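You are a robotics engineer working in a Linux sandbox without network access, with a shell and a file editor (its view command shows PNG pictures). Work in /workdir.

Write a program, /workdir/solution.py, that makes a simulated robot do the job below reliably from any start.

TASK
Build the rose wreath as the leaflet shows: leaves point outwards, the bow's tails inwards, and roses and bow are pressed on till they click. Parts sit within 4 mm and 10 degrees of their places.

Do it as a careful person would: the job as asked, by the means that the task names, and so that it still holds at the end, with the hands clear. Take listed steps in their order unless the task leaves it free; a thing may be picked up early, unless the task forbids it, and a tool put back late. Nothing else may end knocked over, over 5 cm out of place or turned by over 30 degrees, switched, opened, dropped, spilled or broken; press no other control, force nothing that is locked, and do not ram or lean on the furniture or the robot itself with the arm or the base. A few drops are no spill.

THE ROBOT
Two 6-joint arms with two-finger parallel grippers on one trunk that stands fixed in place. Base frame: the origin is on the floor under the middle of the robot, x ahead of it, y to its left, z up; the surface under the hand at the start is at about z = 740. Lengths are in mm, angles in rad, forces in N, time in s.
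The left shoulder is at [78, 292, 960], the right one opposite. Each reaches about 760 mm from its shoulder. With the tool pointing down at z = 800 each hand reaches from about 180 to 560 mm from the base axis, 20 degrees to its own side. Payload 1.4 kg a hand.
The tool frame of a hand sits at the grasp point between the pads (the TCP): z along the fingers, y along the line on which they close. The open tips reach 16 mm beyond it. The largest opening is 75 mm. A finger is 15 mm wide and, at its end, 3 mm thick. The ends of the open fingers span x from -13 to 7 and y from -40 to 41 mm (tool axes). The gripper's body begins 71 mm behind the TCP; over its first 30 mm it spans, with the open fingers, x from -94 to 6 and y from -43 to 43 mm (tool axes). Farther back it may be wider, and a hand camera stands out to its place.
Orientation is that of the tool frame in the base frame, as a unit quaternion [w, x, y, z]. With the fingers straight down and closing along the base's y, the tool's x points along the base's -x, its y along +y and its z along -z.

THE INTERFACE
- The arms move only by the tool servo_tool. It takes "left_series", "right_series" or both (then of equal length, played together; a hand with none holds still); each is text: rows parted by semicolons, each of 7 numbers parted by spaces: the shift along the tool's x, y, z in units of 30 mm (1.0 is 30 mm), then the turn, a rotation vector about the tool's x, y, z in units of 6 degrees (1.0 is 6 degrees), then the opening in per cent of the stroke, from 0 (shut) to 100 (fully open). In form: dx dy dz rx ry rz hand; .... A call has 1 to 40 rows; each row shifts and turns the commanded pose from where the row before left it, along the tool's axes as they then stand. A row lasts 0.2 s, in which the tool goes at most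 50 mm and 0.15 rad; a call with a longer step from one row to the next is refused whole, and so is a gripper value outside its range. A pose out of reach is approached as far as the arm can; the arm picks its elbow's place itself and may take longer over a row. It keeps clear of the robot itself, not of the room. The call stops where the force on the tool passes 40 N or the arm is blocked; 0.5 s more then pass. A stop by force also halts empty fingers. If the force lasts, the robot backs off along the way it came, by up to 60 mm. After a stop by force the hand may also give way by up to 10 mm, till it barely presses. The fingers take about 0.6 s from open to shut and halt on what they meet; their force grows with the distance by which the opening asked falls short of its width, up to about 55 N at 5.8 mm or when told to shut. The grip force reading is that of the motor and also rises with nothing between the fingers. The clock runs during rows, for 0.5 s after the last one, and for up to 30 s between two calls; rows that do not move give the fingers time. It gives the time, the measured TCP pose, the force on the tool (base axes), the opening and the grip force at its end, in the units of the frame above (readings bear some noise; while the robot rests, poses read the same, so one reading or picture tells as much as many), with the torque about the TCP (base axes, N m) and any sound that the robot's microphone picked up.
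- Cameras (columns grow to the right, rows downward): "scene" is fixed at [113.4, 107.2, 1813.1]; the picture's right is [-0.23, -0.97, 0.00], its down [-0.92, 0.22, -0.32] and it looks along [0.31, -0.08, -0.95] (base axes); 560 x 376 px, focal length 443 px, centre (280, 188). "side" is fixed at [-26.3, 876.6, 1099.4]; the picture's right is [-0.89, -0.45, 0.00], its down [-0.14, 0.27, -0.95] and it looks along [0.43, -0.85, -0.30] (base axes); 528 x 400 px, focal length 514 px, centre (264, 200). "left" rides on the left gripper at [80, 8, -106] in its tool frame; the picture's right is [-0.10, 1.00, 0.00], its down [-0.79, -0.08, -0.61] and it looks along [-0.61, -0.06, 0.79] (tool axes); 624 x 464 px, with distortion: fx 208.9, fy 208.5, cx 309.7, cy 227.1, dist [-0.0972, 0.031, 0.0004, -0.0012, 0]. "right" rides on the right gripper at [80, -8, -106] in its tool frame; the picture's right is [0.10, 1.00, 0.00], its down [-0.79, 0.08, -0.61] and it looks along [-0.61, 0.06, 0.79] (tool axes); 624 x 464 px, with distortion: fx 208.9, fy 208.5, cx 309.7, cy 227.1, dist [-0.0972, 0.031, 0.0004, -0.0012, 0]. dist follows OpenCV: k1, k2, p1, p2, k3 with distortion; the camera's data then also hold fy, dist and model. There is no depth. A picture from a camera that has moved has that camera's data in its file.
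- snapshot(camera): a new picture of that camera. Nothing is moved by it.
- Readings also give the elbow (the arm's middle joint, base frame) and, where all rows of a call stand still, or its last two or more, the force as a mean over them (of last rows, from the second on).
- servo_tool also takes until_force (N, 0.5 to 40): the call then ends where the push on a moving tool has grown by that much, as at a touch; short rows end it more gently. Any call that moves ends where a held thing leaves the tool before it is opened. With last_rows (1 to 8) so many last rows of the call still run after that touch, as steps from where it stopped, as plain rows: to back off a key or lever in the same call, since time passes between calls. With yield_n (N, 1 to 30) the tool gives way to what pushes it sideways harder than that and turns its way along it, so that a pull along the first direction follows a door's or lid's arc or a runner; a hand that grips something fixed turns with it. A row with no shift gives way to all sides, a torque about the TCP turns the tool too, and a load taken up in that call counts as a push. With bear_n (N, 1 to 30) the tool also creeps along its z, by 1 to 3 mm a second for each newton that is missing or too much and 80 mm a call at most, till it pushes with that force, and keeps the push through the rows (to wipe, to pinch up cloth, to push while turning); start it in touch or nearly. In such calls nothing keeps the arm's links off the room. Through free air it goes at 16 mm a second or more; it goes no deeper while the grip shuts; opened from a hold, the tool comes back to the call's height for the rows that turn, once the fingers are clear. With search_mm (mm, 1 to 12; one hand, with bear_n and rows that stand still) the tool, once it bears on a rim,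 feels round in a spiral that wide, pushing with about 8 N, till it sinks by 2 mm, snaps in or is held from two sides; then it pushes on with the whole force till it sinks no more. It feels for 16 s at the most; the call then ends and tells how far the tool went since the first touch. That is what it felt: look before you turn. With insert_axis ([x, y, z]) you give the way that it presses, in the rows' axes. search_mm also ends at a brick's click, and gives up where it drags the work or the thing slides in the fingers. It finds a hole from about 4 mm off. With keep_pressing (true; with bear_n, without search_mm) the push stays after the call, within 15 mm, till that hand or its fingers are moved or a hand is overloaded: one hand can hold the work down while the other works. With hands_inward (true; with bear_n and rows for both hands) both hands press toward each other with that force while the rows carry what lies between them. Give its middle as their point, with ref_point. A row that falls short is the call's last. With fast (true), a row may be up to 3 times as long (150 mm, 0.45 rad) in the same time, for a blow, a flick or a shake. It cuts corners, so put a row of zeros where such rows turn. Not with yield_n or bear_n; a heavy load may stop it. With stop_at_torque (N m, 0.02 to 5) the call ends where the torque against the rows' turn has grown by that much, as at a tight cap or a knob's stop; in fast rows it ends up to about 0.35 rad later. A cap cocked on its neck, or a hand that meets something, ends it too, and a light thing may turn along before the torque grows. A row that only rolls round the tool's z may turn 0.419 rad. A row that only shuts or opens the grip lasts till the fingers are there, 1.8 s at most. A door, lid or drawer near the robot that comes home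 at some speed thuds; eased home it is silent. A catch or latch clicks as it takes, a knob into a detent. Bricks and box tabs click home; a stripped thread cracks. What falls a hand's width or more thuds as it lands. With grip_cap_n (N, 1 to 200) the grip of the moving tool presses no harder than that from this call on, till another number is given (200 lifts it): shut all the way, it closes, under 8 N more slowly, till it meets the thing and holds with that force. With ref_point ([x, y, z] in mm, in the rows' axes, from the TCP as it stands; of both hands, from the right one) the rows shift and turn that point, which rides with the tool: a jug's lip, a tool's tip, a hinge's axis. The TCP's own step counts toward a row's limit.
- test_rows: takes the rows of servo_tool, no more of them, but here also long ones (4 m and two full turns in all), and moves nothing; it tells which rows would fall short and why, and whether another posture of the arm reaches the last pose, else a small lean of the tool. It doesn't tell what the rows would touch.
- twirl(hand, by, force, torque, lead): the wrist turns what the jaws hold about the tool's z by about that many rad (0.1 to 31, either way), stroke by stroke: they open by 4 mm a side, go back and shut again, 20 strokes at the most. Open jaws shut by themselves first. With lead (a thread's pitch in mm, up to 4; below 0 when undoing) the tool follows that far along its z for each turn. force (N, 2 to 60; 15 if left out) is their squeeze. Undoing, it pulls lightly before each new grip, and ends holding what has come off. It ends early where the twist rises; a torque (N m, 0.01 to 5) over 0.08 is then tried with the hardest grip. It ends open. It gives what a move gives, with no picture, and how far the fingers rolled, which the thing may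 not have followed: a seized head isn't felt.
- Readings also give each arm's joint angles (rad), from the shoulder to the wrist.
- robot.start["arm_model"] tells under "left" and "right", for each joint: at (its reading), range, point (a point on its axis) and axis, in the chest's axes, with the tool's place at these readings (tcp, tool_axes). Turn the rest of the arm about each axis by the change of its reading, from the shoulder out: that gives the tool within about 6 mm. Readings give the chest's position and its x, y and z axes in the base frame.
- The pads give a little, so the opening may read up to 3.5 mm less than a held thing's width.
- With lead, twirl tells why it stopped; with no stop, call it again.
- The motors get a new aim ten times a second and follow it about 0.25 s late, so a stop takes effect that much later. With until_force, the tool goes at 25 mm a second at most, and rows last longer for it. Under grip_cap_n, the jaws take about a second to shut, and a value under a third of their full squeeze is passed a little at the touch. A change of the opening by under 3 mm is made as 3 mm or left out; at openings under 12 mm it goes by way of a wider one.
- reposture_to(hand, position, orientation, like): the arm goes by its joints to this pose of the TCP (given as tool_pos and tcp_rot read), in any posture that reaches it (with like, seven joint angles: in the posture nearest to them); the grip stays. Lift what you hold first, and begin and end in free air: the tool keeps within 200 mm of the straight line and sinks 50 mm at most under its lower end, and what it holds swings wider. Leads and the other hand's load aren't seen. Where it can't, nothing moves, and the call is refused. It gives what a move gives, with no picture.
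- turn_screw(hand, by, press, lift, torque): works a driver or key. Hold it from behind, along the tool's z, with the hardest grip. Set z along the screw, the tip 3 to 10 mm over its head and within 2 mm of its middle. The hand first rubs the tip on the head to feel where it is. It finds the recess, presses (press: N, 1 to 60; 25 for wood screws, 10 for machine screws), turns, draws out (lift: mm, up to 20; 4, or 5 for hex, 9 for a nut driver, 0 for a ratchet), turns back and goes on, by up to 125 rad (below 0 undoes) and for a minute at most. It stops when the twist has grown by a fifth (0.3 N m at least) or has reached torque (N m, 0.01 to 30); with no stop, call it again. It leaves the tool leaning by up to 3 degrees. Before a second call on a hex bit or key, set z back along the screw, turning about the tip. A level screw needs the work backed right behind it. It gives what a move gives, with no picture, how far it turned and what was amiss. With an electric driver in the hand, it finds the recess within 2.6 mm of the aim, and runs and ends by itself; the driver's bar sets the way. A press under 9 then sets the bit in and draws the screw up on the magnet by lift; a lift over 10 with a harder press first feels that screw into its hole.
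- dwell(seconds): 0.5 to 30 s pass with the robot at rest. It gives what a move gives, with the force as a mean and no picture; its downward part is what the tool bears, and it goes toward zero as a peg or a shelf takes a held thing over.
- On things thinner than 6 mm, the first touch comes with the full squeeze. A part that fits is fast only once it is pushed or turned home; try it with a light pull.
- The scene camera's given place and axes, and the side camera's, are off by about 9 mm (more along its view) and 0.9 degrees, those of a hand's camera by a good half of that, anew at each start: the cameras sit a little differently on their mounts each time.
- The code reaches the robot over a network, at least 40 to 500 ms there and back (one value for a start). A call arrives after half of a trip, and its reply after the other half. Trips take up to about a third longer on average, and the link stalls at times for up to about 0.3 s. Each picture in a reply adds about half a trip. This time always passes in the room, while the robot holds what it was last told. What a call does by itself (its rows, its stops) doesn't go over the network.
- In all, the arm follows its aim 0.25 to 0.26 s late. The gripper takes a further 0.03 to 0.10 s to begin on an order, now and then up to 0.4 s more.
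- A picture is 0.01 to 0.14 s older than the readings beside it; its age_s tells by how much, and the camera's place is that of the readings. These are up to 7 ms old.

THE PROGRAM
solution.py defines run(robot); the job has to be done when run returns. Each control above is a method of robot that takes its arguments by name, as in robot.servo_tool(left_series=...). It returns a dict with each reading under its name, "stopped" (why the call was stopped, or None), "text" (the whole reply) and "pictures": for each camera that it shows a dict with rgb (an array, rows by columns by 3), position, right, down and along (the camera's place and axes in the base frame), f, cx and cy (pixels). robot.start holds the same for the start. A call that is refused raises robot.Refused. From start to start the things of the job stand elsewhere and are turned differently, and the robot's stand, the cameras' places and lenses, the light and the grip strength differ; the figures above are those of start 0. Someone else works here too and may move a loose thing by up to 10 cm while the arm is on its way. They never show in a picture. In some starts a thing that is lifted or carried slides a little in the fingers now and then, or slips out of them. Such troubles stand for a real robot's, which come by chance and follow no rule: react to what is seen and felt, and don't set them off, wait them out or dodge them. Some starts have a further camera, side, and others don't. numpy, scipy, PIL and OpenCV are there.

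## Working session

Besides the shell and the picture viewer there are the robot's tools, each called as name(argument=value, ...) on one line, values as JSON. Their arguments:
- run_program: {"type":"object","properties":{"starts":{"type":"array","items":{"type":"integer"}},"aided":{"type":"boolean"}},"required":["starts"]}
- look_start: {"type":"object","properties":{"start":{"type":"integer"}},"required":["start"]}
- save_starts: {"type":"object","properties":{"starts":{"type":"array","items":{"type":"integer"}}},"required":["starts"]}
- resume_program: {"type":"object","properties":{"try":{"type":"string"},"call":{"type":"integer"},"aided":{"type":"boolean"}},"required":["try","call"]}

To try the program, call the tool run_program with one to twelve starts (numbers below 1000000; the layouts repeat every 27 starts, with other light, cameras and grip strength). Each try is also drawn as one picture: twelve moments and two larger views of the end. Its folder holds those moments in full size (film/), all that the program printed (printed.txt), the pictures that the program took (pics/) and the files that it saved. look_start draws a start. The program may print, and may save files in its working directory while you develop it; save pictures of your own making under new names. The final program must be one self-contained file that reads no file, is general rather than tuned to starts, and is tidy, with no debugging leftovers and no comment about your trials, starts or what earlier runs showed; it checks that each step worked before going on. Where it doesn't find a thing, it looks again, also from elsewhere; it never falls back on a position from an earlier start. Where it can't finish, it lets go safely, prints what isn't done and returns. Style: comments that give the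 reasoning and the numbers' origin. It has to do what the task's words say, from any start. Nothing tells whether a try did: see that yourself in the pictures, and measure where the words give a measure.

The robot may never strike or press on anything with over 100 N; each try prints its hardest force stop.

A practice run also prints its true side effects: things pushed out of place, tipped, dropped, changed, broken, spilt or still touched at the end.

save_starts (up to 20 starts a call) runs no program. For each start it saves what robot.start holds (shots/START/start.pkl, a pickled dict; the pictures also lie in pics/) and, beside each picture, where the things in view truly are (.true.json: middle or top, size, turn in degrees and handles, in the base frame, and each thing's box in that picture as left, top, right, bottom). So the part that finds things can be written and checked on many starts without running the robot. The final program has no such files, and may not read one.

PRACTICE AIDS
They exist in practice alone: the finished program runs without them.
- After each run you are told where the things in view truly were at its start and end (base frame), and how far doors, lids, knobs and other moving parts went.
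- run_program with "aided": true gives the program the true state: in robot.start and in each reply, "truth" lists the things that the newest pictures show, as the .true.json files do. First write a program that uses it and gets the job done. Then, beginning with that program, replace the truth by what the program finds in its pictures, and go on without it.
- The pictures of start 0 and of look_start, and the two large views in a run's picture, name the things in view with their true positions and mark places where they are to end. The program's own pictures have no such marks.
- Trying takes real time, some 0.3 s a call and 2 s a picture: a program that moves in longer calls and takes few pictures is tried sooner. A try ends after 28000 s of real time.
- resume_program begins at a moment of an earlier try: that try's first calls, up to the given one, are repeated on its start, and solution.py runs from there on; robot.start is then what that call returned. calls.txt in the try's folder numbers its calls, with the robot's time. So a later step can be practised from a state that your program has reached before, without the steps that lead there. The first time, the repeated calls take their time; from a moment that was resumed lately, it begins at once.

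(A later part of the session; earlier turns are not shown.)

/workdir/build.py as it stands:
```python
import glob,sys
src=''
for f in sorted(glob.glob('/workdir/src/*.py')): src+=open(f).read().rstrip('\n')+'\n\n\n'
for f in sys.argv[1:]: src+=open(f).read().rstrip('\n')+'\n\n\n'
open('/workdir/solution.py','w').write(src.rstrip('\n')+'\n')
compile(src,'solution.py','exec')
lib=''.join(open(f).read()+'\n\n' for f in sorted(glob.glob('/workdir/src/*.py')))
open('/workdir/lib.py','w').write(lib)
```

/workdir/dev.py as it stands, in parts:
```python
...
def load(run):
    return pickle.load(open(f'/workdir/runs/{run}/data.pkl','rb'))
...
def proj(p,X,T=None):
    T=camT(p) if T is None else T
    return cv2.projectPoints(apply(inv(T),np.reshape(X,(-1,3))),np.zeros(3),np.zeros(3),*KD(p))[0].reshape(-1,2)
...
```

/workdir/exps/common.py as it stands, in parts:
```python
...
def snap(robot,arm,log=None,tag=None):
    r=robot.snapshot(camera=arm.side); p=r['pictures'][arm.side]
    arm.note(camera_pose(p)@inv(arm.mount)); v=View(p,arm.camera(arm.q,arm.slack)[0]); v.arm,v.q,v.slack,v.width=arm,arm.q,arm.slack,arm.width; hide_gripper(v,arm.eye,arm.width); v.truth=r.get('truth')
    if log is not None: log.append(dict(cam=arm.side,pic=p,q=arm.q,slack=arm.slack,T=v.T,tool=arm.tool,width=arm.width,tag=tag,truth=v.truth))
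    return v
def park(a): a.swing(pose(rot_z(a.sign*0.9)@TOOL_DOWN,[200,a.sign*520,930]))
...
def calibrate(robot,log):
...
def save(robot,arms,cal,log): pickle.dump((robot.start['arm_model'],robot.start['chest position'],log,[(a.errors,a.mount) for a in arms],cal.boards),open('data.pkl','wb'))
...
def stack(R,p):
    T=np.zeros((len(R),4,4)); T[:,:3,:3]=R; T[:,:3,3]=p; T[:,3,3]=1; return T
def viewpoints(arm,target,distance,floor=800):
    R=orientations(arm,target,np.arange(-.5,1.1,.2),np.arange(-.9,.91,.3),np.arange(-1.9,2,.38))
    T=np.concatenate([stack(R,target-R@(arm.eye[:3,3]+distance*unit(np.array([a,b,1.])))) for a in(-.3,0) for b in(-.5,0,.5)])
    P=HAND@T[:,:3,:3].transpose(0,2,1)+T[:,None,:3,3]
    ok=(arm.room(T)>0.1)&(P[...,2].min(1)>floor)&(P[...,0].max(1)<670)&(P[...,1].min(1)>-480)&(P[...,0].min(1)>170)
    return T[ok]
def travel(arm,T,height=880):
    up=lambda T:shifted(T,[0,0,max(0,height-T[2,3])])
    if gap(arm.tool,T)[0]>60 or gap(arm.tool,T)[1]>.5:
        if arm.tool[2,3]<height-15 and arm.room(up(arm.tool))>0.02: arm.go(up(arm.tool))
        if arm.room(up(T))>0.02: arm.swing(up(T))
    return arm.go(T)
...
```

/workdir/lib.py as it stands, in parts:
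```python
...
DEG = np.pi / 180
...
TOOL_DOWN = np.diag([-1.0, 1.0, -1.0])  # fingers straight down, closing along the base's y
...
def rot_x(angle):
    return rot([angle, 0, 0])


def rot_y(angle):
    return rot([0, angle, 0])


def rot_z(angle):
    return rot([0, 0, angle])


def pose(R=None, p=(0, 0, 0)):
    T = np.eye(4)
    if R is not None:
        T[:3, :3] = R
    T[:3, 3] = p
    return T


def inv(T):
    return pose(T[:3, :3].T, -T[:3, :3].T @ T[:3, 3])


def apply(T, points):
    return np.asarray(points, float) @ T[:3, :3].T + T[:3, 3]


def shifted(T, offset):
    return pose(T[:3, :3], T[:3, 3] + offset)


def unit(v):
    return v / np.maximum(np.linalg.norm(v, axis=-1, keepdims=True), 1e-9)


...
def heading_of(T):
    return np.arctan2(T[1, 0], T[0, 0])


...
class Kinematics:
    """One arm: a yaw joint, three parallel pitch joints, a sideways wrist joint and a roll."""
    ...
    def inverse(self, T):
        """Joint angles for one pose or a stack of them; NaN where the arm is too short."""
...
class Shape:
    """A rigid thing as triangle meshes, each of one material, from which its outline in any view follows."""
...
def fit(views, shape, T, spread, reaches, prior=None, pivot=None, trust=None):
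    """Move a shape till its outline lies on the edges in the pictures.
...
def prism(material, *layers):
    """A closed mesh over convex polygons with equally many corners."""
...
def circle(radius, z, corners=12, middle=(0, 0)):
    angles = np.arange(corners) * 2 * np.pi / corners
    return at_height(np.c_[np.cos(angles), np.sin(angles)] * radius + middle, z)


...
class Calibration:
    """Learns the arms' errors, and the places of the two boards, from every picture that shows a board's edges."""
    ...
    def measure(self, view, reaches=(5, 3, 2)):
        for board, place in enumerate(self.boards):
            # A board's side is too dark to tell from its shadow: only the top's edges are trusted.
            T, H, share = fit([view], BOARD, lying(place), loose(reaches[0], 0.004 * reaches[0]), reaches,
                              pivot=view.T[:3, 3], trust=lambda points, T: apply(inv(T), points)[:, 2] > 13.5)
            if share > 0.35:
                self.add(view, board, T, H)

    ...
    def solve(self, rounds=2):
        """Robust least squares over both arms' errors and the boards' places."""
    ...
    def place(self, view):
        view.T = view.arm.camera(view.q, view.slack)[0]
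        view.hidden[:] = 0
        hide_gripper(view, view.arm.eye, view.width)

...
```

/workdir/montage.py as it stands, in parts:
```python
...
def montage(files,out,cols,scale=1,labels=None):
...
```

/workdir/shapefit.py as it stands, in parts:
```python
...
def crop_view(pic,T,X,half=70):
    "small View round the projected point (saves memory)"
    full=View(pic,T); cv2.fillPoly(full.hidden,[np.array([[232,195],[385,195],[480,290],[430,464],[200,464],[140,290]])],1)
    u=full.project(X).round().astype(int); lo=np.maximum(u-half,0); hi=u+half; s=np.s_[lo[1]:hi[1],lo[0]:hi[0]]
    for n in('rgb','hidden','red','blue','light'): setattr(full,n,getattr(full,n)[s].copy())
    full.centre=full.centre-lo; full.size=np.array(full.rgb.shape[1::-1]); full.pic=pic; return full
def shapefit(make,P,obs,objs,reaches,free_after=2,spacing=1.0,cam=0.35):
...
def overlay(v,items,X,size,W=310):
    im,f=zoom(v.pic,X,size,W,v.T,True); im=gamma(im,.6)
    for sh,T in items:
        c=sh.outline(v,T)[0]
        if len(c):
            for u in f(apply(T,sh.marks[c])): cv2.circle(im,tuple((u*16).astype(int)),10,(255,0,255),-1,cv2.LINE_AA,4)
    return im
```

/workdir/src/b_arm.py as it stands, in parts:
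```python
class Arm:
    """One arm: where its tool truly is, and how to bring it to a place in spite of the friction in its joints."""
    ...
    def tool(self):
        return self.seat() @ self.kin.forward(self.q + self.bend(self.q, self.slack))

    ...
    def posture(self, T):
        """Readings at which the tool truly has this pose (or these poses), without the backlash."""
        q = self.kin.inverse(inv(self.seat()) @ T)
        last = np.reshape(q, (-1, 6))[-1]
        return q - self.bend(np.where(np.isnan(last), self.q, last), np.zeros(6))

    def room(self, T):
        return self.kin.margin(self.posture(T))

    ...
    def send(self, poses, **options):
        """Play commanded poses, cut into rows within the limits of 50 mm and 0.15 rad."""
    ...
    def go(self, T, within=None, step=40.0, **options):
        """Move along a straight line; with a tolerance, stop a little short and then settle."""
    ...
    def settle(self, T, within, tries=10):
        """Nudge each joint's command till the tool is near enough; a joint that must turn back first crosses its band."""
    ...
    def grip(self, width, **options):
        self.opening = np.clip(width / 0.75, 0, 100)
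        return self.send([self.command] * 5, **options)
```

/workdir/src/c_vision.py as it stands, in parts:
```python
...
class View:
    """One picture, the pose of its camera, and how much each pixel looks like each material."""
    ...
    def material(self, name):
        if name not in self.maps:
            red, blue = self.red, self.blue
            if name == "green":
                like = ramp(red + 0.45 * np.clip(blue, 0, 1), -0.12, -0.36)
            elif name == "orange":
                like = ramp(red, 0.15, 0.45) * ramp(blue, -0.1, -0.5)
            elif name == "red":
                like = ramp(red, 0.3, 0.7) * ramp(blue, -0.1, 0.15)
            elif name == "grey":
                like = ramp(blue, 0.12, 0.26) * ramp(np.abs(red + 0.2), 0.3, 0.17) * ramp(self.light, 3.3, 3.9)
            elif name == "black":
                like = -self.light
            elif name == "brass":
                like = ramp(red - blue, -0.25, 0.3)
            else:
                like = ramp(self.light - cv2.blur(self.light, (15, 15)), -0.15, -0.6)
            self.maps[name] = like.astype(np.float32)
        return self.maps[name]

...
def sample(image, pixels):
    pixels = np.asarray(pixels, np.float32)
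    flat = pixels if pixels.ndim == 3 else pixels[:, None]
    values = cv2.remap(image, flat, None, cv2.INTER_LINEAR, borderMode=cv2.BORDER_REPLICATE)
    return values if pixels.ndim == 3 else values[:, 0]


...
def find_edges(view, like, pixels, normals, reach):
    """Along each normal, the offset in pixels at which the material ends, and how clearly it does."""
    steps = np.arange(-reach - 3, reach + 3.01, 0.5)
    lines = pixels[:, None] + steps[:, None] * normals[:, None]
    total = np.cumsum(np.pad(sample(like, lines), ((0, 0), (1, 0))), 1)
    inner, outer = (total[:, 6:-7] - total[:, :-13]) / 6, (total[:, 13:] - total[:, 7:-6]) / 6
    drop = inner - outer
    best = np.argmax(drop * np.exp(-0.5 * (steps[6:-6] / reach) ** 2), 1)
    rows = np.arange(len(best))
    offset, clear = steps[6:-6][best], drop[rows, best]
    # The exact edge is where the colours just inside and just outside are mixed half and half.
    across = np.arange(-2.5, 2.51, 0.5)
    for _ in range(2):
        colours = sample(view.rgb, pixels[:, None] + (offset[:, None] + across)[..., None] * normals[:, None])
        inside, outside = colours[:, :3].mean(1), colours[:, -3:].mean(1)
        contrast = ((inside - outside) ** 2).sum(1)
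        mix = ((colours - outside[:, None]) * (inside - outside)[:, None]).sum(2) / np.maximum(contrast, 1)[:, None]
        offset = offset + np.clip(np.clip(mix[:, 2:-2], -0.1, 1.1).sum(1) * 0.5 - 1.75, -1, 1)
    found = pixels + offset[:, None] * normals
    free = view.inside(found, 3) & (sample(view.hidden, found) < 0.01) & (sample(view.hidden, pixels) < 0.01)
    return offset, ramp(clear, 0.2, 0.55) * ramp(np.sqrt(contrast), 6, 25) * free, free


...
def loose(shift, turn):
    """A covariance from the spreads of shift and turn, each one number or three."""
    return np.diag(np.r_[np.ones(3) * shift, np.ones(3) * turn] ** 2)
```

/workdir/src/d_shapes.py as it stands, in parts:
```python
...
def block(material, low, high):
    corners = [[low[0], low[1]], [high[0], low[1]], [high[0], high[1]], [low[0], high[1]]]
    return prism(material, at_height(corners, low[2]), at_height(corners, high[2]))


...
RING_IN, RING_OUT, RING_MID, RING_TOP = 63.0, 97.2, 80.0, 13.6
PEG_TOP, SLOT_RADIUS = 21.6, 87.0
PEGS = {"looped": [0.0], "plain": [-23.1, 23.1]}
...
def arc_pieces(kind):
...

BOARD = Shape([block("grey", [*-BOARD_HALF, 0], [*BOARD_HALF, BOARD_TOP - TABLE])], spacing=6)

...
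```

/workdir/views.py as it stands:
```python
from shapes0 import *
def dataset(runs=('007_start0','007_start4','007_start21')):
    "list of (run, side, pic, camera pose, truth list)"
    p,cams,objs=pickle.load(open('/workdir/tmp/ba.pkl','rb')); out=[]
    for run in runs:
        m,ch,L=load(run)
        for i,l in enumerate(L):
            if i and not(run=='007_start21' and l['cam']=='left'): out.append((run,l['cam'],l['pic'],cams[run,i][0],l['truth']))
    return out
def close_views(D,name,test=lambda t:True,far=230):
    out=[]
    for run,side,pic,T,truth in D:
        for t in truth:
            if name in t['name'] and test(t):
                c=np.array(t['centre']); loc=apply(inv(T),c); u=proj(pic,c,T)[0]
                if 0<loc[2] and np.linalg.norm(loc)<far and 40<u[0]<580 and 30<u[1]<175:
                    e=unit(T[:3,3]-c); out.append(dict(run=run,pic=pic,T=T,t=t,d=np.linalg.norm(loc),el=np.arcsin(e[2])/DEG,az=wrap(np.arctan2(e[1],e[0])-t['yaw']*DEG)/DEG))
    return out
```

run_program(starts=[0,8], aided=true)

```text
start 0: the program ran to its end; ended at 572 s after 302 calls; force stops 0; side effects: none; picture: runs/012_start0/film.png
truly, at the start (base frame, mm): looped wreath arc middle [584.0, 93.0, 751.0], turned -84.0 degrees; plain wreath arc middle [593.0, 306.0, 757.0], turned -77.0 degrees; plain wreath arc middle [460.0, 399.0, 765.0], turned -90.0 degrees; plain wreath arc middle [370.0, 463.0, 765.0], turned -108.0 degrees; leaf sprig middle [457.0, 239.0, 742.0], turned 67.0 degrees; leaf sprig middle [477.0, -160.0, 759.0], turned 0.0 degrees; leaf sprig middle [280.0, -104.0, 749.0], turned 7.0 degrees; leaf sprig middle [616.0, -58.0, 742.0], turned 74.0 degrees; leaf sprig middle [603.0, -300.0, 742.0],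 turned -58.0 degrees; wreath rose middle [343.0, 71.0, 756.0], turned -41.0 degrees; wreath rose middle [365.0, -329.0, 756.0], turned 51.0 degrees; wreath rose middle [402.0, -160.0, 770.0], turned -90.0 degrees; wreath rose middle [354.0, -253.0, 770.0], turned -13.0 degrees; wreath rose middle [266.0, -32.0, 756.0], turned 49.0 degrees; wreath rose middle [267.0, -286.0, 756.0], turned 55.0 degrees; satin bow middle [298.0, 231.0, 754.0], turned -148.0 degrees
truly, at the end (base frame, mm): looped wreath arc middle [584.0, 93.0, 751.0], turned -84.0 degrees; plain wreath arc middle [593.0, 306.0, 757.0], turned -77.0 degrees; plain wreath arc middle [460.0, 399.0, 765.0], turned -90.0 degrees; plain wreath arc middle [370.0, 463.0, 765.0], turned -108.0 degrees; leaf sprig middle [457.0, 239.0, 742.0], turned 67.0 degrees; leaf sprig middle [477.0, -160.0, 759.0], turned 0.0 degrees; leaf sprig middle [280.0, -104.0, 749.0], turned 7.0 degrees; leaf sprig middle [616.0, -58.0, 742.0], turned 74.0 degrees; leaf sprig middle [603.0, -300.0, 742.0], turned -58.0 degrees; wreath rose middle [343.0, 71.0, 756.0], turned -41.0 degrees; wreath rose middle [365.0, -329.0, 756.0], turned 51.0 degrees; wreath rose middle [402.0, -160.0, 770.0], turned -90.0 degrees; wreath rose middle [354.0, -253.0, 770.0], turned -13.0 degrees; wreath rose middle [266.0, -32.0, 756.0], turned 49.0 degrees; wreath rose middle [267.0, -286.0, 756.0], turned 55.0 degrees; satin bow middle [298.0, 231.0, 754.0], turned -148.0 degrees
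cal 26 2 0.6 3.4 [[421.15, 401.45, -0.0], [419.36, -160.18, -0.0]]
3.2 5.0 3.1 0.6 1.3 0.8 0.8 0.7 0.5 | 2.1 1.6 1.4 1.0 3.3 2.3 2.0 1.1 0.8 0.7 | 4.5 1.9 1.9 1.1 1.0 0.5 | 3.1 2.1 1.1 1.3 1.8 2.2 1.2 1.1 2.3 1.9 | 1.1 1.6 1.2 1.2 0.3 | 1.9 1.2 0.5 | 2.0 0.9 1.2 1.5 1.4 1.3 1.0 0.7 0.4 | 1.6 1.1 0.9 1.4 1.5 1.3 2.1 1.6 1.4 0.7 | 
3.1 2.9 2.6 2.5 1.7 1.1 1.2 1.1 1.1 0.4 | 0.8 0.6 | 2.1 0.6 | 1.0 0.5 | 2.1 1.0 0.8 0.7 0.4 | 2.5 1.1 1.5 0.7 0.7 0.6 3.1 3.2 1.0 0.4 | 2.3 2.1 1.1 0.9 0.7 0.6 0.8 0.8 1.4 1.3 | 3.6 2.7 2.7 0.9 1.6 1.1 0.5 | 
[1.24249578 4.24979505 9.71387818]

start 8: the program ran to its end; ended at 463 s after 257 calls; force stops 0; side effects: none; picture: runs/012_start8/film.png
truly, at the start (base frame, mm): looped wreath arc middle [470.0, -4.0, 751.0], turned 177.0 degrees; plain wreath arc middle [541.0, 208.0, 760.0], turned 134.0 degrees; plain wreath arc middle [414.0, 211.0, 765.0], turned -86.0 degrees; plain wreath arc middle [326.0, 222.0, 765.0], turned 93.0 degrees; leaf sprig middle [262.0, 2.0, 742.0], turned -77.0 degrees; leaf sprig middle [445.0, -306.0, 759.0], turned -2.0 degrees; leaf sprig middle [227.0, -278.0, 742.0], turned 87.0 degrees; leaf sprig middle [468.0, -549.0, 742.0], turned -49.0 degrees; leaf sprig middle [281.0, -480.0, 742.0], turned -71.0 degrees; wreath rose middle [277.0, -164.0, 756.0], turned -37.0 degrees; wreath rose middle [398.0, -114.0, 756.0], turned 100.0 degrees; wreath rose middle [374.0, -270.0, 770.0], turned -29.0 degrees; wreath rose middle [319.0, -93.0, 756.0], turned -11.0 degrees; wreath rose middle [546.0, -209.0, 760.0], turned -91.0 degrees; wreath rose middle [597.0, -396.0, 756.0], turned 62.0 degrees; satin bow middle [228.0, 189.0, 755.0], turned -20.0 degrees
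truly, at the end (base frame, mm): looped wreath arc middle [470.0, -4.0, 751.0], turned 177.0 degrees; plain wreath arc middle [541.0, 208.0, 760.0], turned 134.0 degrees; plain wreath arc middle [414.0, 211.0, 765.0], turned -86.0 degrees; plain wreath arc middle [326.0, 222.0, 765.0], turned 93.0 degrees; leaf sprig middle [262.0, 2.0, 742.0], turned -77.0 degrees; leaf sprig middle [445.0, -306.0, 759.0], turned -2.0 degrees; leaf sprig middle [227.0, -278.0, 742.0], turned 87.0 degrees; leaf sprig middle [468.0, -549.0, 742.0], turned -49.0 degrees; leaf sprig middle [281.0, -480.0, 742.0], turned -71.0 degrees; wreath rose middle [277.0, -164.0, 756.0], turned -37.0 degrees; wreath rose middle [398.0, -114.0, 756.0], turned 100.0 degrees; wreath rose middle [374.0, -270.0, 770.0], turned -29.0 degrees; wreath rose middle [319.0, -93.0, 756.0], turned -11.0 degrees; wreath rose middle [546.0, -209.0, 760.0], turned -91.0 degrees; wreath rose middle [597.0, -396.0, 756.0], turned 62.0 degrees; satin bow middle [228.0, 189.0, 755.0], turned -20.0 degrees
cal 27 2 0.4 2.7 [[382.55, 207.9, 0.06], [391.88, -309.24, -0.03]]
4.3 2.1 1.8 3.0 1.6 1.9 1.1 1.3 1.1 1.0 | 2.7 1.7 1.1 1.2 0.5 | 4.2 5.0 3.8 1.8 0.9 1.4 1.2 1.2 1.0 0.9 | 3.1 1.2 0.9 0.8 0.8 1.9 1.5 2.4 0.9 1.7 | 3.6 3.4 1.6 1.4 1.0 0.9 0.5 | 1.7 1.2 0.6 0.3 | 1.8 2.7 2.7 0.7 1.7 1.6 1.7 1.6 0.3 | 2.1 3.2 3.6 2.6 2.5 1.4 1.1 3.7 3.4 0.8 | 
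2.1 2.9 2.5 2.1 1.0 0.5 | 1.2 0.8 2.2 2.8 2.6 0.2 | 4.7 1.6 1.6 1.4 2.0 1.5 1.4 0.8 0.5 | 3.4 4.0 0.7 1.6 1.6 1.0 1.1 0.6 | 2.7 1.0 1.4 1.3 1.8 1.2 0.7 1.1 2.4 2.3 | 2.8 1.7 1.4 0.9 0.8 1.0 1.1 2.1 2.2 1.5 | 2.1 1.3 0.9 0.3 | 2.0 1.7 0.5 | 
[0.75461748 2.53659485 7.15322585]
```

```bash
cd /workdir && export OMP_NUM_THREADS=1 && python3 - <<'E'
s=open('src/c_vision.py').read()
s=s.replace('''            elif name == "black":''','''            elif name == "white":  # hardly differs from a board, so any change of tint or brightness counts
                like = np.dstack([(blue - red) / 0.16, self.light / 0.9, red / 0.5])
            elif name == "black":''')
s=s.replace('''    total = np.cumsum(np.pad(sample(like, lines), ((0, 0), (1, 0))), 1)
''','''    values = sample(like, lines)
    total = np.cumsum(np.concatenate([0 * values[:, :1], values], 1), 1)
''').replace("    drop = inner - outer\n","    drop = inner - outer if like.ndim == 2 else np.minimum(np.linalg.norm(inner - outer, axis=2), 1.2) * 0.8\n")
open('src/c_vision.py','w').write(s)
E
python3 build.py; cat > fit_rb.py <<'E'
from shapefit import *
PR=dict(rr=(13,1),rh=(9,1.5),r0=(10,1.5),r1=(17,2),r2=(21,1),z2=(21,2),r3=(18,2),r4=(11,3),z4=(31,1.5))
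def rose(p,m='orange'):
    return [prism('green',circle(p['rr'],0,20),circle(p['rr'],p['rh'],20)),prism(m,*(circle(r,z,20) for r,z in((p['r0'],p['rh']),(p['r1'],15),(p['r2'],p['z2']),(p['r3'],27),(p['r4'],p['z4']))))]
PB=dict(rr=(13,.5),rh=(9,1),kx=(8,2),ky=(7,2),kz=(29,1.5),l0=(5.5,2),l1=(10.5,2),L=(30,2),zi=(15,3),zl=(12,3),zh=(26,2),ym=(22,3),ze=(19,3),lx=(0,1))
for s,sg in(('a',1),('b',-1)):
    for i,(r,z) in enumerate(((6,13),(20,11),(35,7),(50,8))): PB.update({s+'x%d'%i:(-r*.92,1.5 if i in(0,3) else .05),s+'y%d'%i:(sg*(r*.42+1),3),s+'z%d'%i:(z,4),s+'w%d'%i:(4.5+r*.075,1.5)})
    PB.update({s+'cut':(0,3)})
def bow(p):
    out=[prism('red',circle(p['rr'],0,20),circle(p['rr'],p['rh'],20))]
    knot=[(-p['kx']*.7,p['rh']),(-p['kx'],18),(-p['kx']*.7,p['kz']-1),(0,p['kz']),(p['kx']*.7,p['kz']-1),(p['kx'],18),(p['kx']*.7,p['rh'])]
    out.append(prism('red',*([[x,y,z] for x,z in knot] for y in(-p['ky'],p['ky']))))
    for s,sg in(('a',1),('b',-1)):
        prof=[(3,p['zi']),(p['ym'],p['zl']),(p['L']-2,(p['zl']*2+p['ze'])/3),(p['L'],p['ze']),(p['L']-2,(p['zh']*2+p['ze'])/3),(p['ym'],p['zh'])]
        out.append(prism('red',*([[p['lx']+k*(p['l0']+(p['l1']-p['l0'])*y/30),sg*y,z] for y,z in prof] for k in(-1,1))))
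        d=np.array([.42*sg,.92,0]); al=np.array([-.92,.42*sg,0])
        pts=np.array([np.array([p[s+'x%d'%i],p[s+'y%d'%i],p[s+'z%d'%i]])+k*p[s+'w%d'%i]*d+(i==3)*k*p[s+'cut']*al for i in range(4) for k in(-1,1)])
        out.append(('red',pts,[f for i in range(3) for f in([2*i,2*i+2,2*i+3],[2*i,2*i+3,2*i+1])]))
    return out
def gather(name,runs,init,test=lambda l:True):
    objs={}; obs=[]
    for run in runs:
        for l in load(run)[2][1:]:
            t=l['tag']
            if isinstance(t,dict) and name in t['name'] and test(l):
                T=init(t)
                if T is None: continue
                k=(run,tuple(t['centre'])); objs.setdefault(k,dict(T=T,S=loose([3,3,.4],[.004,.004,.04]),t=t)); obs.append((crop_view(l['pic'],l['T'],t['centre']),k))
    return obs,objs
if __name__=='__main__':
    runs=('012_start0','012_start8'); ims=[]
    orange=lambda l:View(l['pic']).material('orange')[tuple(proj(l['pic'],l['tag']['centre'],l['T'])[0].astype(int)[::-1]+[[-9,9,0,0],[0,0,-9,9]][0][0]*0)]>.5 or l['tag']['tilt']==180
    init=lambda t:pose(rot_x(t['tilt']*DEG),t['centre'])@pose(None,[0,0,-16]) if t['tilt'] in(0,180) else None
    for m,test in(('orange',orange),('white',lambda l:not orange(l))):
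        obs,objs=gather('rose',runs,init,test); print(m,len(obs),len(objs))
        p,sh=shapefit(lambda p:rose(p,m),PR,obs,objs,(8,8,6,5,4,3,3,2,2,2))
        print([(apply(o['T'],[0,0,16])-o['t']['centre']).round(1).tolist() for o in objs.values()])
        ims+=[overlay(v,[(sh,objs[k]['T'])],apply(objs[k]['T'],[0,0,16]),60) for v,k in obs[::max(1,len(obs)//5)][:5]]
    obs,objs=gather('bow',runs[:1],lambda t:pose(rot_z((t['yaw']+90)*DEG),t['centre'])@pose(None,[18.5,0,-14.4]))
    p,sh=shapefit(bow,PB,obs,objs,(10,10,8,8,6,5,4,3,3,2,2,2)); pickle.dump(p,open('tmp/bow.pkl','wb'))
    print([apply(inv(o['T']),o['t']['centre']) for o in objs.values()])
    ims+=[overlay(v,[(sh,objs[k]['T'])],apply(objs[k]['T'],[-14,0,16]),95) for v,k in obs[::2][:5]]
    montage(ims,'tmp/a.png',5)
E
python3 fit_rb.py
```

```text
orange 20 4
res 0.304 3158 rr=13.28(0.05) rh=7.53(0.12) r0=12.93(0.14) r1=17.00(0.27) r2=22.71(0.05) z2=19.26(0.11) r3=17.91(0.13) r4=12.34(0.68) z4=29.94(0.28)
[[-10.1, 1.7, 0.1], [-11.1, 0.7, -0.1], [-11.6, 0.4, -0.0], [-5.9, -6.4, 0.1]]
white 0 0
res nan 0 rr=13.00(1.00) rh=9.00(1.50) r0=10.00(1.50) r1=17.00(2.00) r2=21.00(1.00) z2=21.00(2.00) r3=18.00(2.00) r4=11.00(3.00) z4=31.00(1.50)
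[]
res 0.201 2813 rr=12.77(0.11) rh=8.02(0.44) kx=9.70(0.20) ky=6.99(0.13) kz=28.05(0.22) l0=3.38(0.23) l1=11.66(0.07) L=31.26(0.07) zi=16.81(0.37) zl=8.42(0.22) zh=25.82(0.21) ym=24.93(0.24) ze=16.52(0.30) lx=0.07(0.10) ax0=-5.63(1.45) ay0=2.94(0.87) az0=14.14(0.65) aw0=4.62(0.44) ax1=-18.40(0.05) ay1=9.31(0.14) az1=13.60(0.25) aw1=5.78(0.10) ax2=-32.21(0.05) ay2=16.28(0.13) az2=9.62(0.24) aw2=7.30(0.08) ax3=-45.91(0.14) ay3=23.07(0.15) az3=13.10(0.25) aw3=8.74(0.11) acut=-0.35(0.14) bx0=-5.62(1.45) by0=-2.89(0.83) bz0=13.14(0.54) bw0=4.67(0.46) bx1=-18.40(0.05) by1=-9.23(0.14) bz1=13.56(0.22) bw1=5.76(0.10) bx2=-32.21(0.05) by2=-16.09(0.13) bz2=9.66(0.23) bw2=7.22(0.09) bx3=-46.00(0.16) by3=-22.93(0.17) bz3=12.95(0.27) bw3=8.75(0.15) bcut=0.34(0.19)
[array([-11.55,   7.28,  13.75])]
numpy/_core/fromnumeric.py:3860: RuntimeWarning: Mean of empty slice.
  return _methods._mean(a, axis=axis, dtype=dtype,
numpy/_core/_methods.py:144: RuntimeWarning: invalid value encountered in scalar divide
  ret = ret.dtype.type(ret / rcount)
```

View /workdir/tmp/a.png

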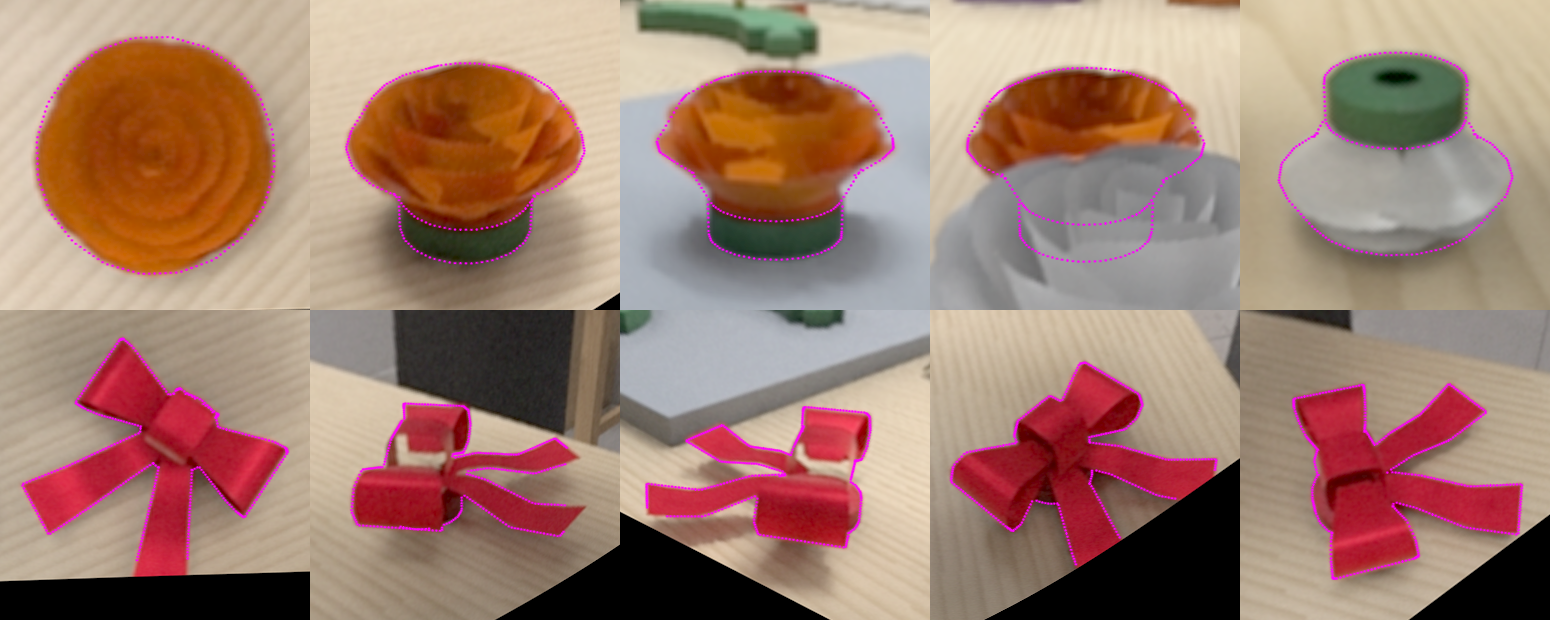

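```bash
cd /workdir && export OMP_NUM_THREADS=1
python3 - <<'E'
s=open('src/d_shapes.py').read()
s=s.replace('''BOARD = Shape(''','''def sheet(material, grid):
    """An open mesh over a grid of points."""
    rows, columns = np.shape(grid)[:2]
    corners = [i * columns + j for i in range(rows - 1) for j in range(columns - 1)]
    faces = [face for a in corners for face in ([a, a + columns, a + columns + 1], [a, a + columns + 1, a + 1])]
    return material, np.reshape(grid, (-1, 3)), faces


def leaf_pieces():
    """The frame is where the tab meets the collar, z up the stem and x towards the blades' tips."""
    pieces = [block("green", [-1.2, -2.95, -TAB], [1.2, 2.95, 0]), block("black", [-1.5, -3.45, 0], [1.5, 3.45, 8.5])]
    s = np.array([0, 0.08, 0.2, 0.34, 0.5, 0.66, 0.8, 0.92, 1])
    half = 9.39 * np.abs(np.sin(np.pi * s ** 0.85)) ** 0.83 + np.where(s == 0, 1.5, 0.15)
    rib = 7.49 + 27.25 * s - 16.24 * s * s + 1.59 * s * (1 - s) * (1 - 2 * s)
    blade = np.stack([np.c_[48.16 * s, k * half - 4 * s * (1 - s), rib + 0.14 * abs(k) * half] for k in (-1, 0, 1)], 1)
    blade = blade @ rot_z(0.32).T + [-1.07, 1.66, 0]
    return pieces + [sheet("green", blade * [1, side, 1]) for side in (-1, 1)]


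def rose_pieces(colour):
    """The frame is at the mouth of the socket, z up through the flower."""
    profile = ((12.9, 7.6), (17.0, 15), (22.5, 19.3), (17.9, 27), (12.3, 30))
    return [prism("green", circle(13.1, 0, 20), circle(13.1, 7.6, 20)), prism(colour, *(circle(r, z, 20) for r, z in profile))]


def bow_pieces():
    """The frame is at the mouth of the socket, z up, the tails towards -x."""
    knot = [(-6.8, 8), (-9.7, 18), (-6.8, 27), (0, 28), (6.8, 27), (9.7, 18), (6.8, 8)]
    loop = [(3, 16.8), (24.9, 8.4), (29.3, 11.1), (31.3, 16.5), (29.3, 22.7), (24.9, 25.8)]
    tail = [(-5.6, 2.9, 13.7, 4.6), (-18.4, 9.3, 13.6, 5.8), (-32.2, 16.2, 9.6, 7.3), (-46, 23, 13, 8.7)]
    pieces = [prism("red", circle(12.9, 0, 20), circle(12.9, 8, 20)), prism("red", *([[x, y, z] for x, z in knot] for y in (-7, 7)))]
    for side in (-1, 1):
        pieces.append(prism("red", *([[k * (3.4 + 0.276 * y), side * y, z] for y, z in loop] for k in (-1, 1))))
        pieces.append(sheet("red", [[[x + 0.42 * k * w, side * (y + 0.92 * k * w), z] for k in (-1, 1)] for x, y, z, w in tail]))
    return pieces


SHAPES = {"looped": Shape(arc_pieces("looped")), "plain": Shape(arc_pieces("plain")), "leaf": Shape(leaf_pieces(), 1.5),
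          "orange": Shape(rose_pieces("orange")), "white": Shape(rose_pieces("white")), "bow": Shape(bow_pieces())}
BOARD = Shape(''').replace("PEG_TOP, SLOT_RADIUS = 21.6, 87.0","PEG_TOP, SLOT_RADIUS, TAB = 21.6, 87.0, 11.3")
open('src/d_shapes.py','w').write(s)
E
cat >> exps/common.py <<'E'
np.set_printoptions(precision=1,suppress=True,linewidth=200)
def stash(arms,cal,name,**more):
    pickle.dump(([{k:v for k,v in a.__dict__.items() if k not in('robot','kin')} for a in arms],[a.kin.__dict__ for a in arms],{k:v for k,v in cal.__dict__.items() if k!='arms'},more),open('/workdir/tmp/%s.pkl'%name,'wb'))
def unstash(robot,name):
    A,K,C,more=pickle.load(open('/workdir/tmp/%s.pkl'%name,'rb')); arms=[]
    for d,k in zip(A,K):
        a=Arm.__new__(Arm); a.__dict__.update(d); a.robot=robot; a.kin=Kinematics.__new__(Kinematics); a.kin.__dict__.update(k); arms.append(a)
    cal=Calibration.__new__(Calibration); cal.__dict__.update(C); cal.arms=arms
    return arms,cal,more
def from_truth(t,kind):
    R=rot_z(t['yaw']*DEG); c=np.array(t['centre'])+[-9,0,0]
    if kind=='leaf': return pose(R@rot_y(t['tilt']*DEG),c)@pose(None,[-21.5,0,-4.5])
    if kind=='bow': return pose(R@rot_z(np.pi/2),c)@pose(None,[18.5,0,-14.4])
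    if kind in('plain','looped'): return pose(R@rot_z(np.pi/2),c)@pose(None,[-74.5-16.8*(kind=='looped'),1.6,-10.8])
    return pose(rot_x(t['tilt']*DEG),c)@pose(None,[0,0,-16])
def nearest(truth,x,y): return min(truth,key=lambda t:np.hypot(t['centre'][0]-x,t['centre'][1]-y))
def locate(robot,arm,cal,log,kind,T,n=2,reaches=(14,10,7,5,3,2,2),zs=.5):
    sh=SHAPES[kind]; c=apply(T,sh.middle); P=viewpoints(arm,c,170); e=unit((P@arm.eye)[:,:3,3]-c); vs=[]; first=None
    for k in range(n):
        i=(e[:,2]-.1*np.abs(arm.posture(P)-arm.q).max(1)).argmax() if k==0 else (-np.abs(e@first-.8)-.1*np.abs(arm.posture(P)-arm.q).max(1)).argmax(); first=e[i]
        travel(arm,P[i]); v=snap(robot,arm,log,kind); cal.measure(v); vs.append(v)
    cal.solve(1)
    for v in vs: cal.place(v)
    T,H,share=fit(vs,sh,T,loose([8,8,zs],[.01,.01,.1]),reaches)
    return T,share
def pic(robot,arm,log,tag): return snap(robot,arm,log,tag)
E
cat > exps/e10.py <<'E'
def run(robot):
    log=[]; arms,cal,truth=calibrate(robot,log); stash(arms,cal,'s0',truth=truth)
E
python3 build.py exps/common.py exps/e10.py
```

```text
(no output)
```

run_program(starts=[0], aided=true)

```text
start 0: the program ran to its end; ended at 82 s after 37 calls; force stops 0; side effects: none; picture: runs/013_start0/film.png
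truly, at the start (base frame, mm): looped wreath arc middle [584.0, 93.0, 751.0], turned -84.0 degrees; plain wreath arc middle [593.0, 306.0, 757.0], turned -77.0 degrees; plain wreath arc middle [460.0, 399.0, 765.0], turned -90.0 degrees; plain wreath arc middle [370.0, 463.0, 765.0], turned -108.0 degrees; leaf sprig middle [457.0, 239.0, 742.0], turned 67.0 degrees; leaf sprig middle [477.0, -160.0, 759.0], turned 0.0 degrees; leaf sprig middle [280.0, -104.0, 749.0], turned 7.0 degrees; leaf sprig middle [616.0, -58.0, 742.0], turned 74.0 degrees; leaf sprig middle [603.0, -300.0, 742.0], turned -58.0 degrees; wreath rose middle [343.0, 71.0, 756.0], turned -41.0 degrees; wreath rose middle [365.0, -329.0, 756.0], turned 51.0 degrees; wreath rose middle [402.0, -160.0, 770.0], turned -90.0 degrees; wreath rose middle [354.0, -253.0, 770.0], turned -13.0 degrees; wreath rose middle [266.0, -32.0, 756.0], turned 49.0 degrees; wreath rose middle [267.0, -286.0, 756.0], turned 55.0 degrees; satin bow middle [298.0, 231.0, 754.0], turned -148.0 degrees
truly, at the end (base frame, mm): looped wreath arc middle [584.0, 93.0, 751.0], turned -84.0 degrees; plain wreath arc middle [593.0, 306.0, 757.0], turned -77.0 degrees; plain wreath arc middle [460.0, 399.0, 765.0], turned -90.0 degrees; plain wreath arc middle [370.0, 463.0, 765.0], turned -108.0 degrees; leaf sprig middle [457.0, 239.0, 742.0], turned 67.0 degrees; leaf sprig middle [477.0, -160.0, 759.0], turned 0.0 degrees; leaf sprig middle [280.0, -104.0, 749.0], turned 7.0 degrees; leaf sprig middle [616.0, -58.0, 742.0], turned 74.0 degrees; leaf sprig middle [603.0, -300.0, 742.0], turned -58.0 degrees; wreath rose middle [343.0, 71.0, 756.0], turned -41.0 degrees; wreath rose middle [365.0, -329.0, 756.0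], turned 51.0 degrees; wreath rose middle [402.0, -160.0, 770.0], turned -90.0 degrees; wreath rose middle [354.0, -253.0, 770.0], turned -13.0 degrees; wreath rose middle [266.0, -32.0, 756.0], turned 49.0 degrees; wreath rose middle [267.0, -286.0, 756.0], turned 55.0 degrees; satin bow middle [298.0, 231.0, 754.0], turned -148.0 degrees
cal 26 2 0.5 3.6 [[420.7, 401.72, -0.0], [419.3, -159.76, -0.0]]
```

```bash
cd /workdir && tail -2 runs/013_start0/calls.txt; cat > exps/e11.py <<'E'
def run(robot):
    log=[]; arms,cal,more=unstash(robot,'s0'); truth=more['truth']; L,R=arms
    # table touch
    a=L; T=pose(TOOL_DOWN,[420,100,775]); travel(a,T); a.grip(20); a.go(T,1)
    for k in range(2):
        r=a.go(shifted(T,[0,0,-30]),step=2,until_force=4); print(r['text'][:r['text'].find('clock')][:300],r['stopped'],'tool',a.tool[:3,3],'cmd-read',(a.command-a.read)[:3,3],a.force)
        a.command=a.read; a.send([shifted(a.read,[0,0,20])]*4); print('  up',(a.kin.inverse(a.command)-a.q)*1000); a.go(T,1)
    a.grip(75)
    def probe(a,P,list_,cap=3):
        for name,R_,p,w in list_:
            T=P@pose(R_,p); a.grip(w); a.go(shifted(T,[0,0,45])); r=a.go(T,1,step=10); f=a.force.copy()
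            a.opening=0; a.send([a.command]*10,grip_cap_n=cap); print(' ',name,'at',apply(inv(P),a.tool[:3,3]),'stop',r['stopped'],'f',f,'width',a.width,a.reply[a.side+'_grip_force'])
            pic(robot,a,log,name); a.grip(w,grip_cap_n=200); a.go(shifted(T,[0,0,45]))
    P,s=locate(robot,L,cal,log,'orange',from_truth(nearest(truth,343,71),'orange')); P=pose(None,P[:3,3]); print('rose',P[:3,3],s)
    travel(L,P@pose(TOOL_DOWN,[0,0,80]))
    probe(L,P,[('rose%d'%z,TOOL_DOWN,[0,0,z],70) for z in(42,37,32,22)])
    P,s=locate(robot,L,cal,log,'bow',from_truth(nearest(truth,298,231),'bow')); print('bow',P[:3,3],heading_of(P)/DEG,s)
    for name,yaw,zs,w in(('loops',0,(36,26),75),('knot',np.pi/2,(38,33),45)):
        Rr=max((rot_z(yaw+k)@TOOL_DOWN for k in(0,np.pi)),key=lambda Rr:L.room(P@pose(Rr,[0,0,30])))
        travel(L,P@pose(Rr,[0,0,80])); probe(L,P,[('%s%d'%(name,z),Rr,[0,0,z],w) for z in zs])
    park(L)
    P,s=locate(robot,R,cal,log,'leaf',from_truth(nearest(truth,477,-160),'leaf')); P=pose(rot_z(heading_of(P)),P[:3,3]); print('leaf',P[:3,3],heading_of(P)/DEG,s)
    Rr=rot_y(-.3)@TOOL_DOWN; print(R.room(P@pose(Rr,[0,0,30])))
    travel(R,P@pose(TOOL_DOWN,[0,0,80]))
    probe(R,P,[('leaf%d'%x,TOOL_DOWN,[x,0,18],55) for x in(-6,-2,2,8,20)])
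    save(robot,arms,cal,log)
E
python3 build.py exps/common.py exps/e11.py
```

```text
36 75.0 s snapshot
37 81.6 s servo_tool
```

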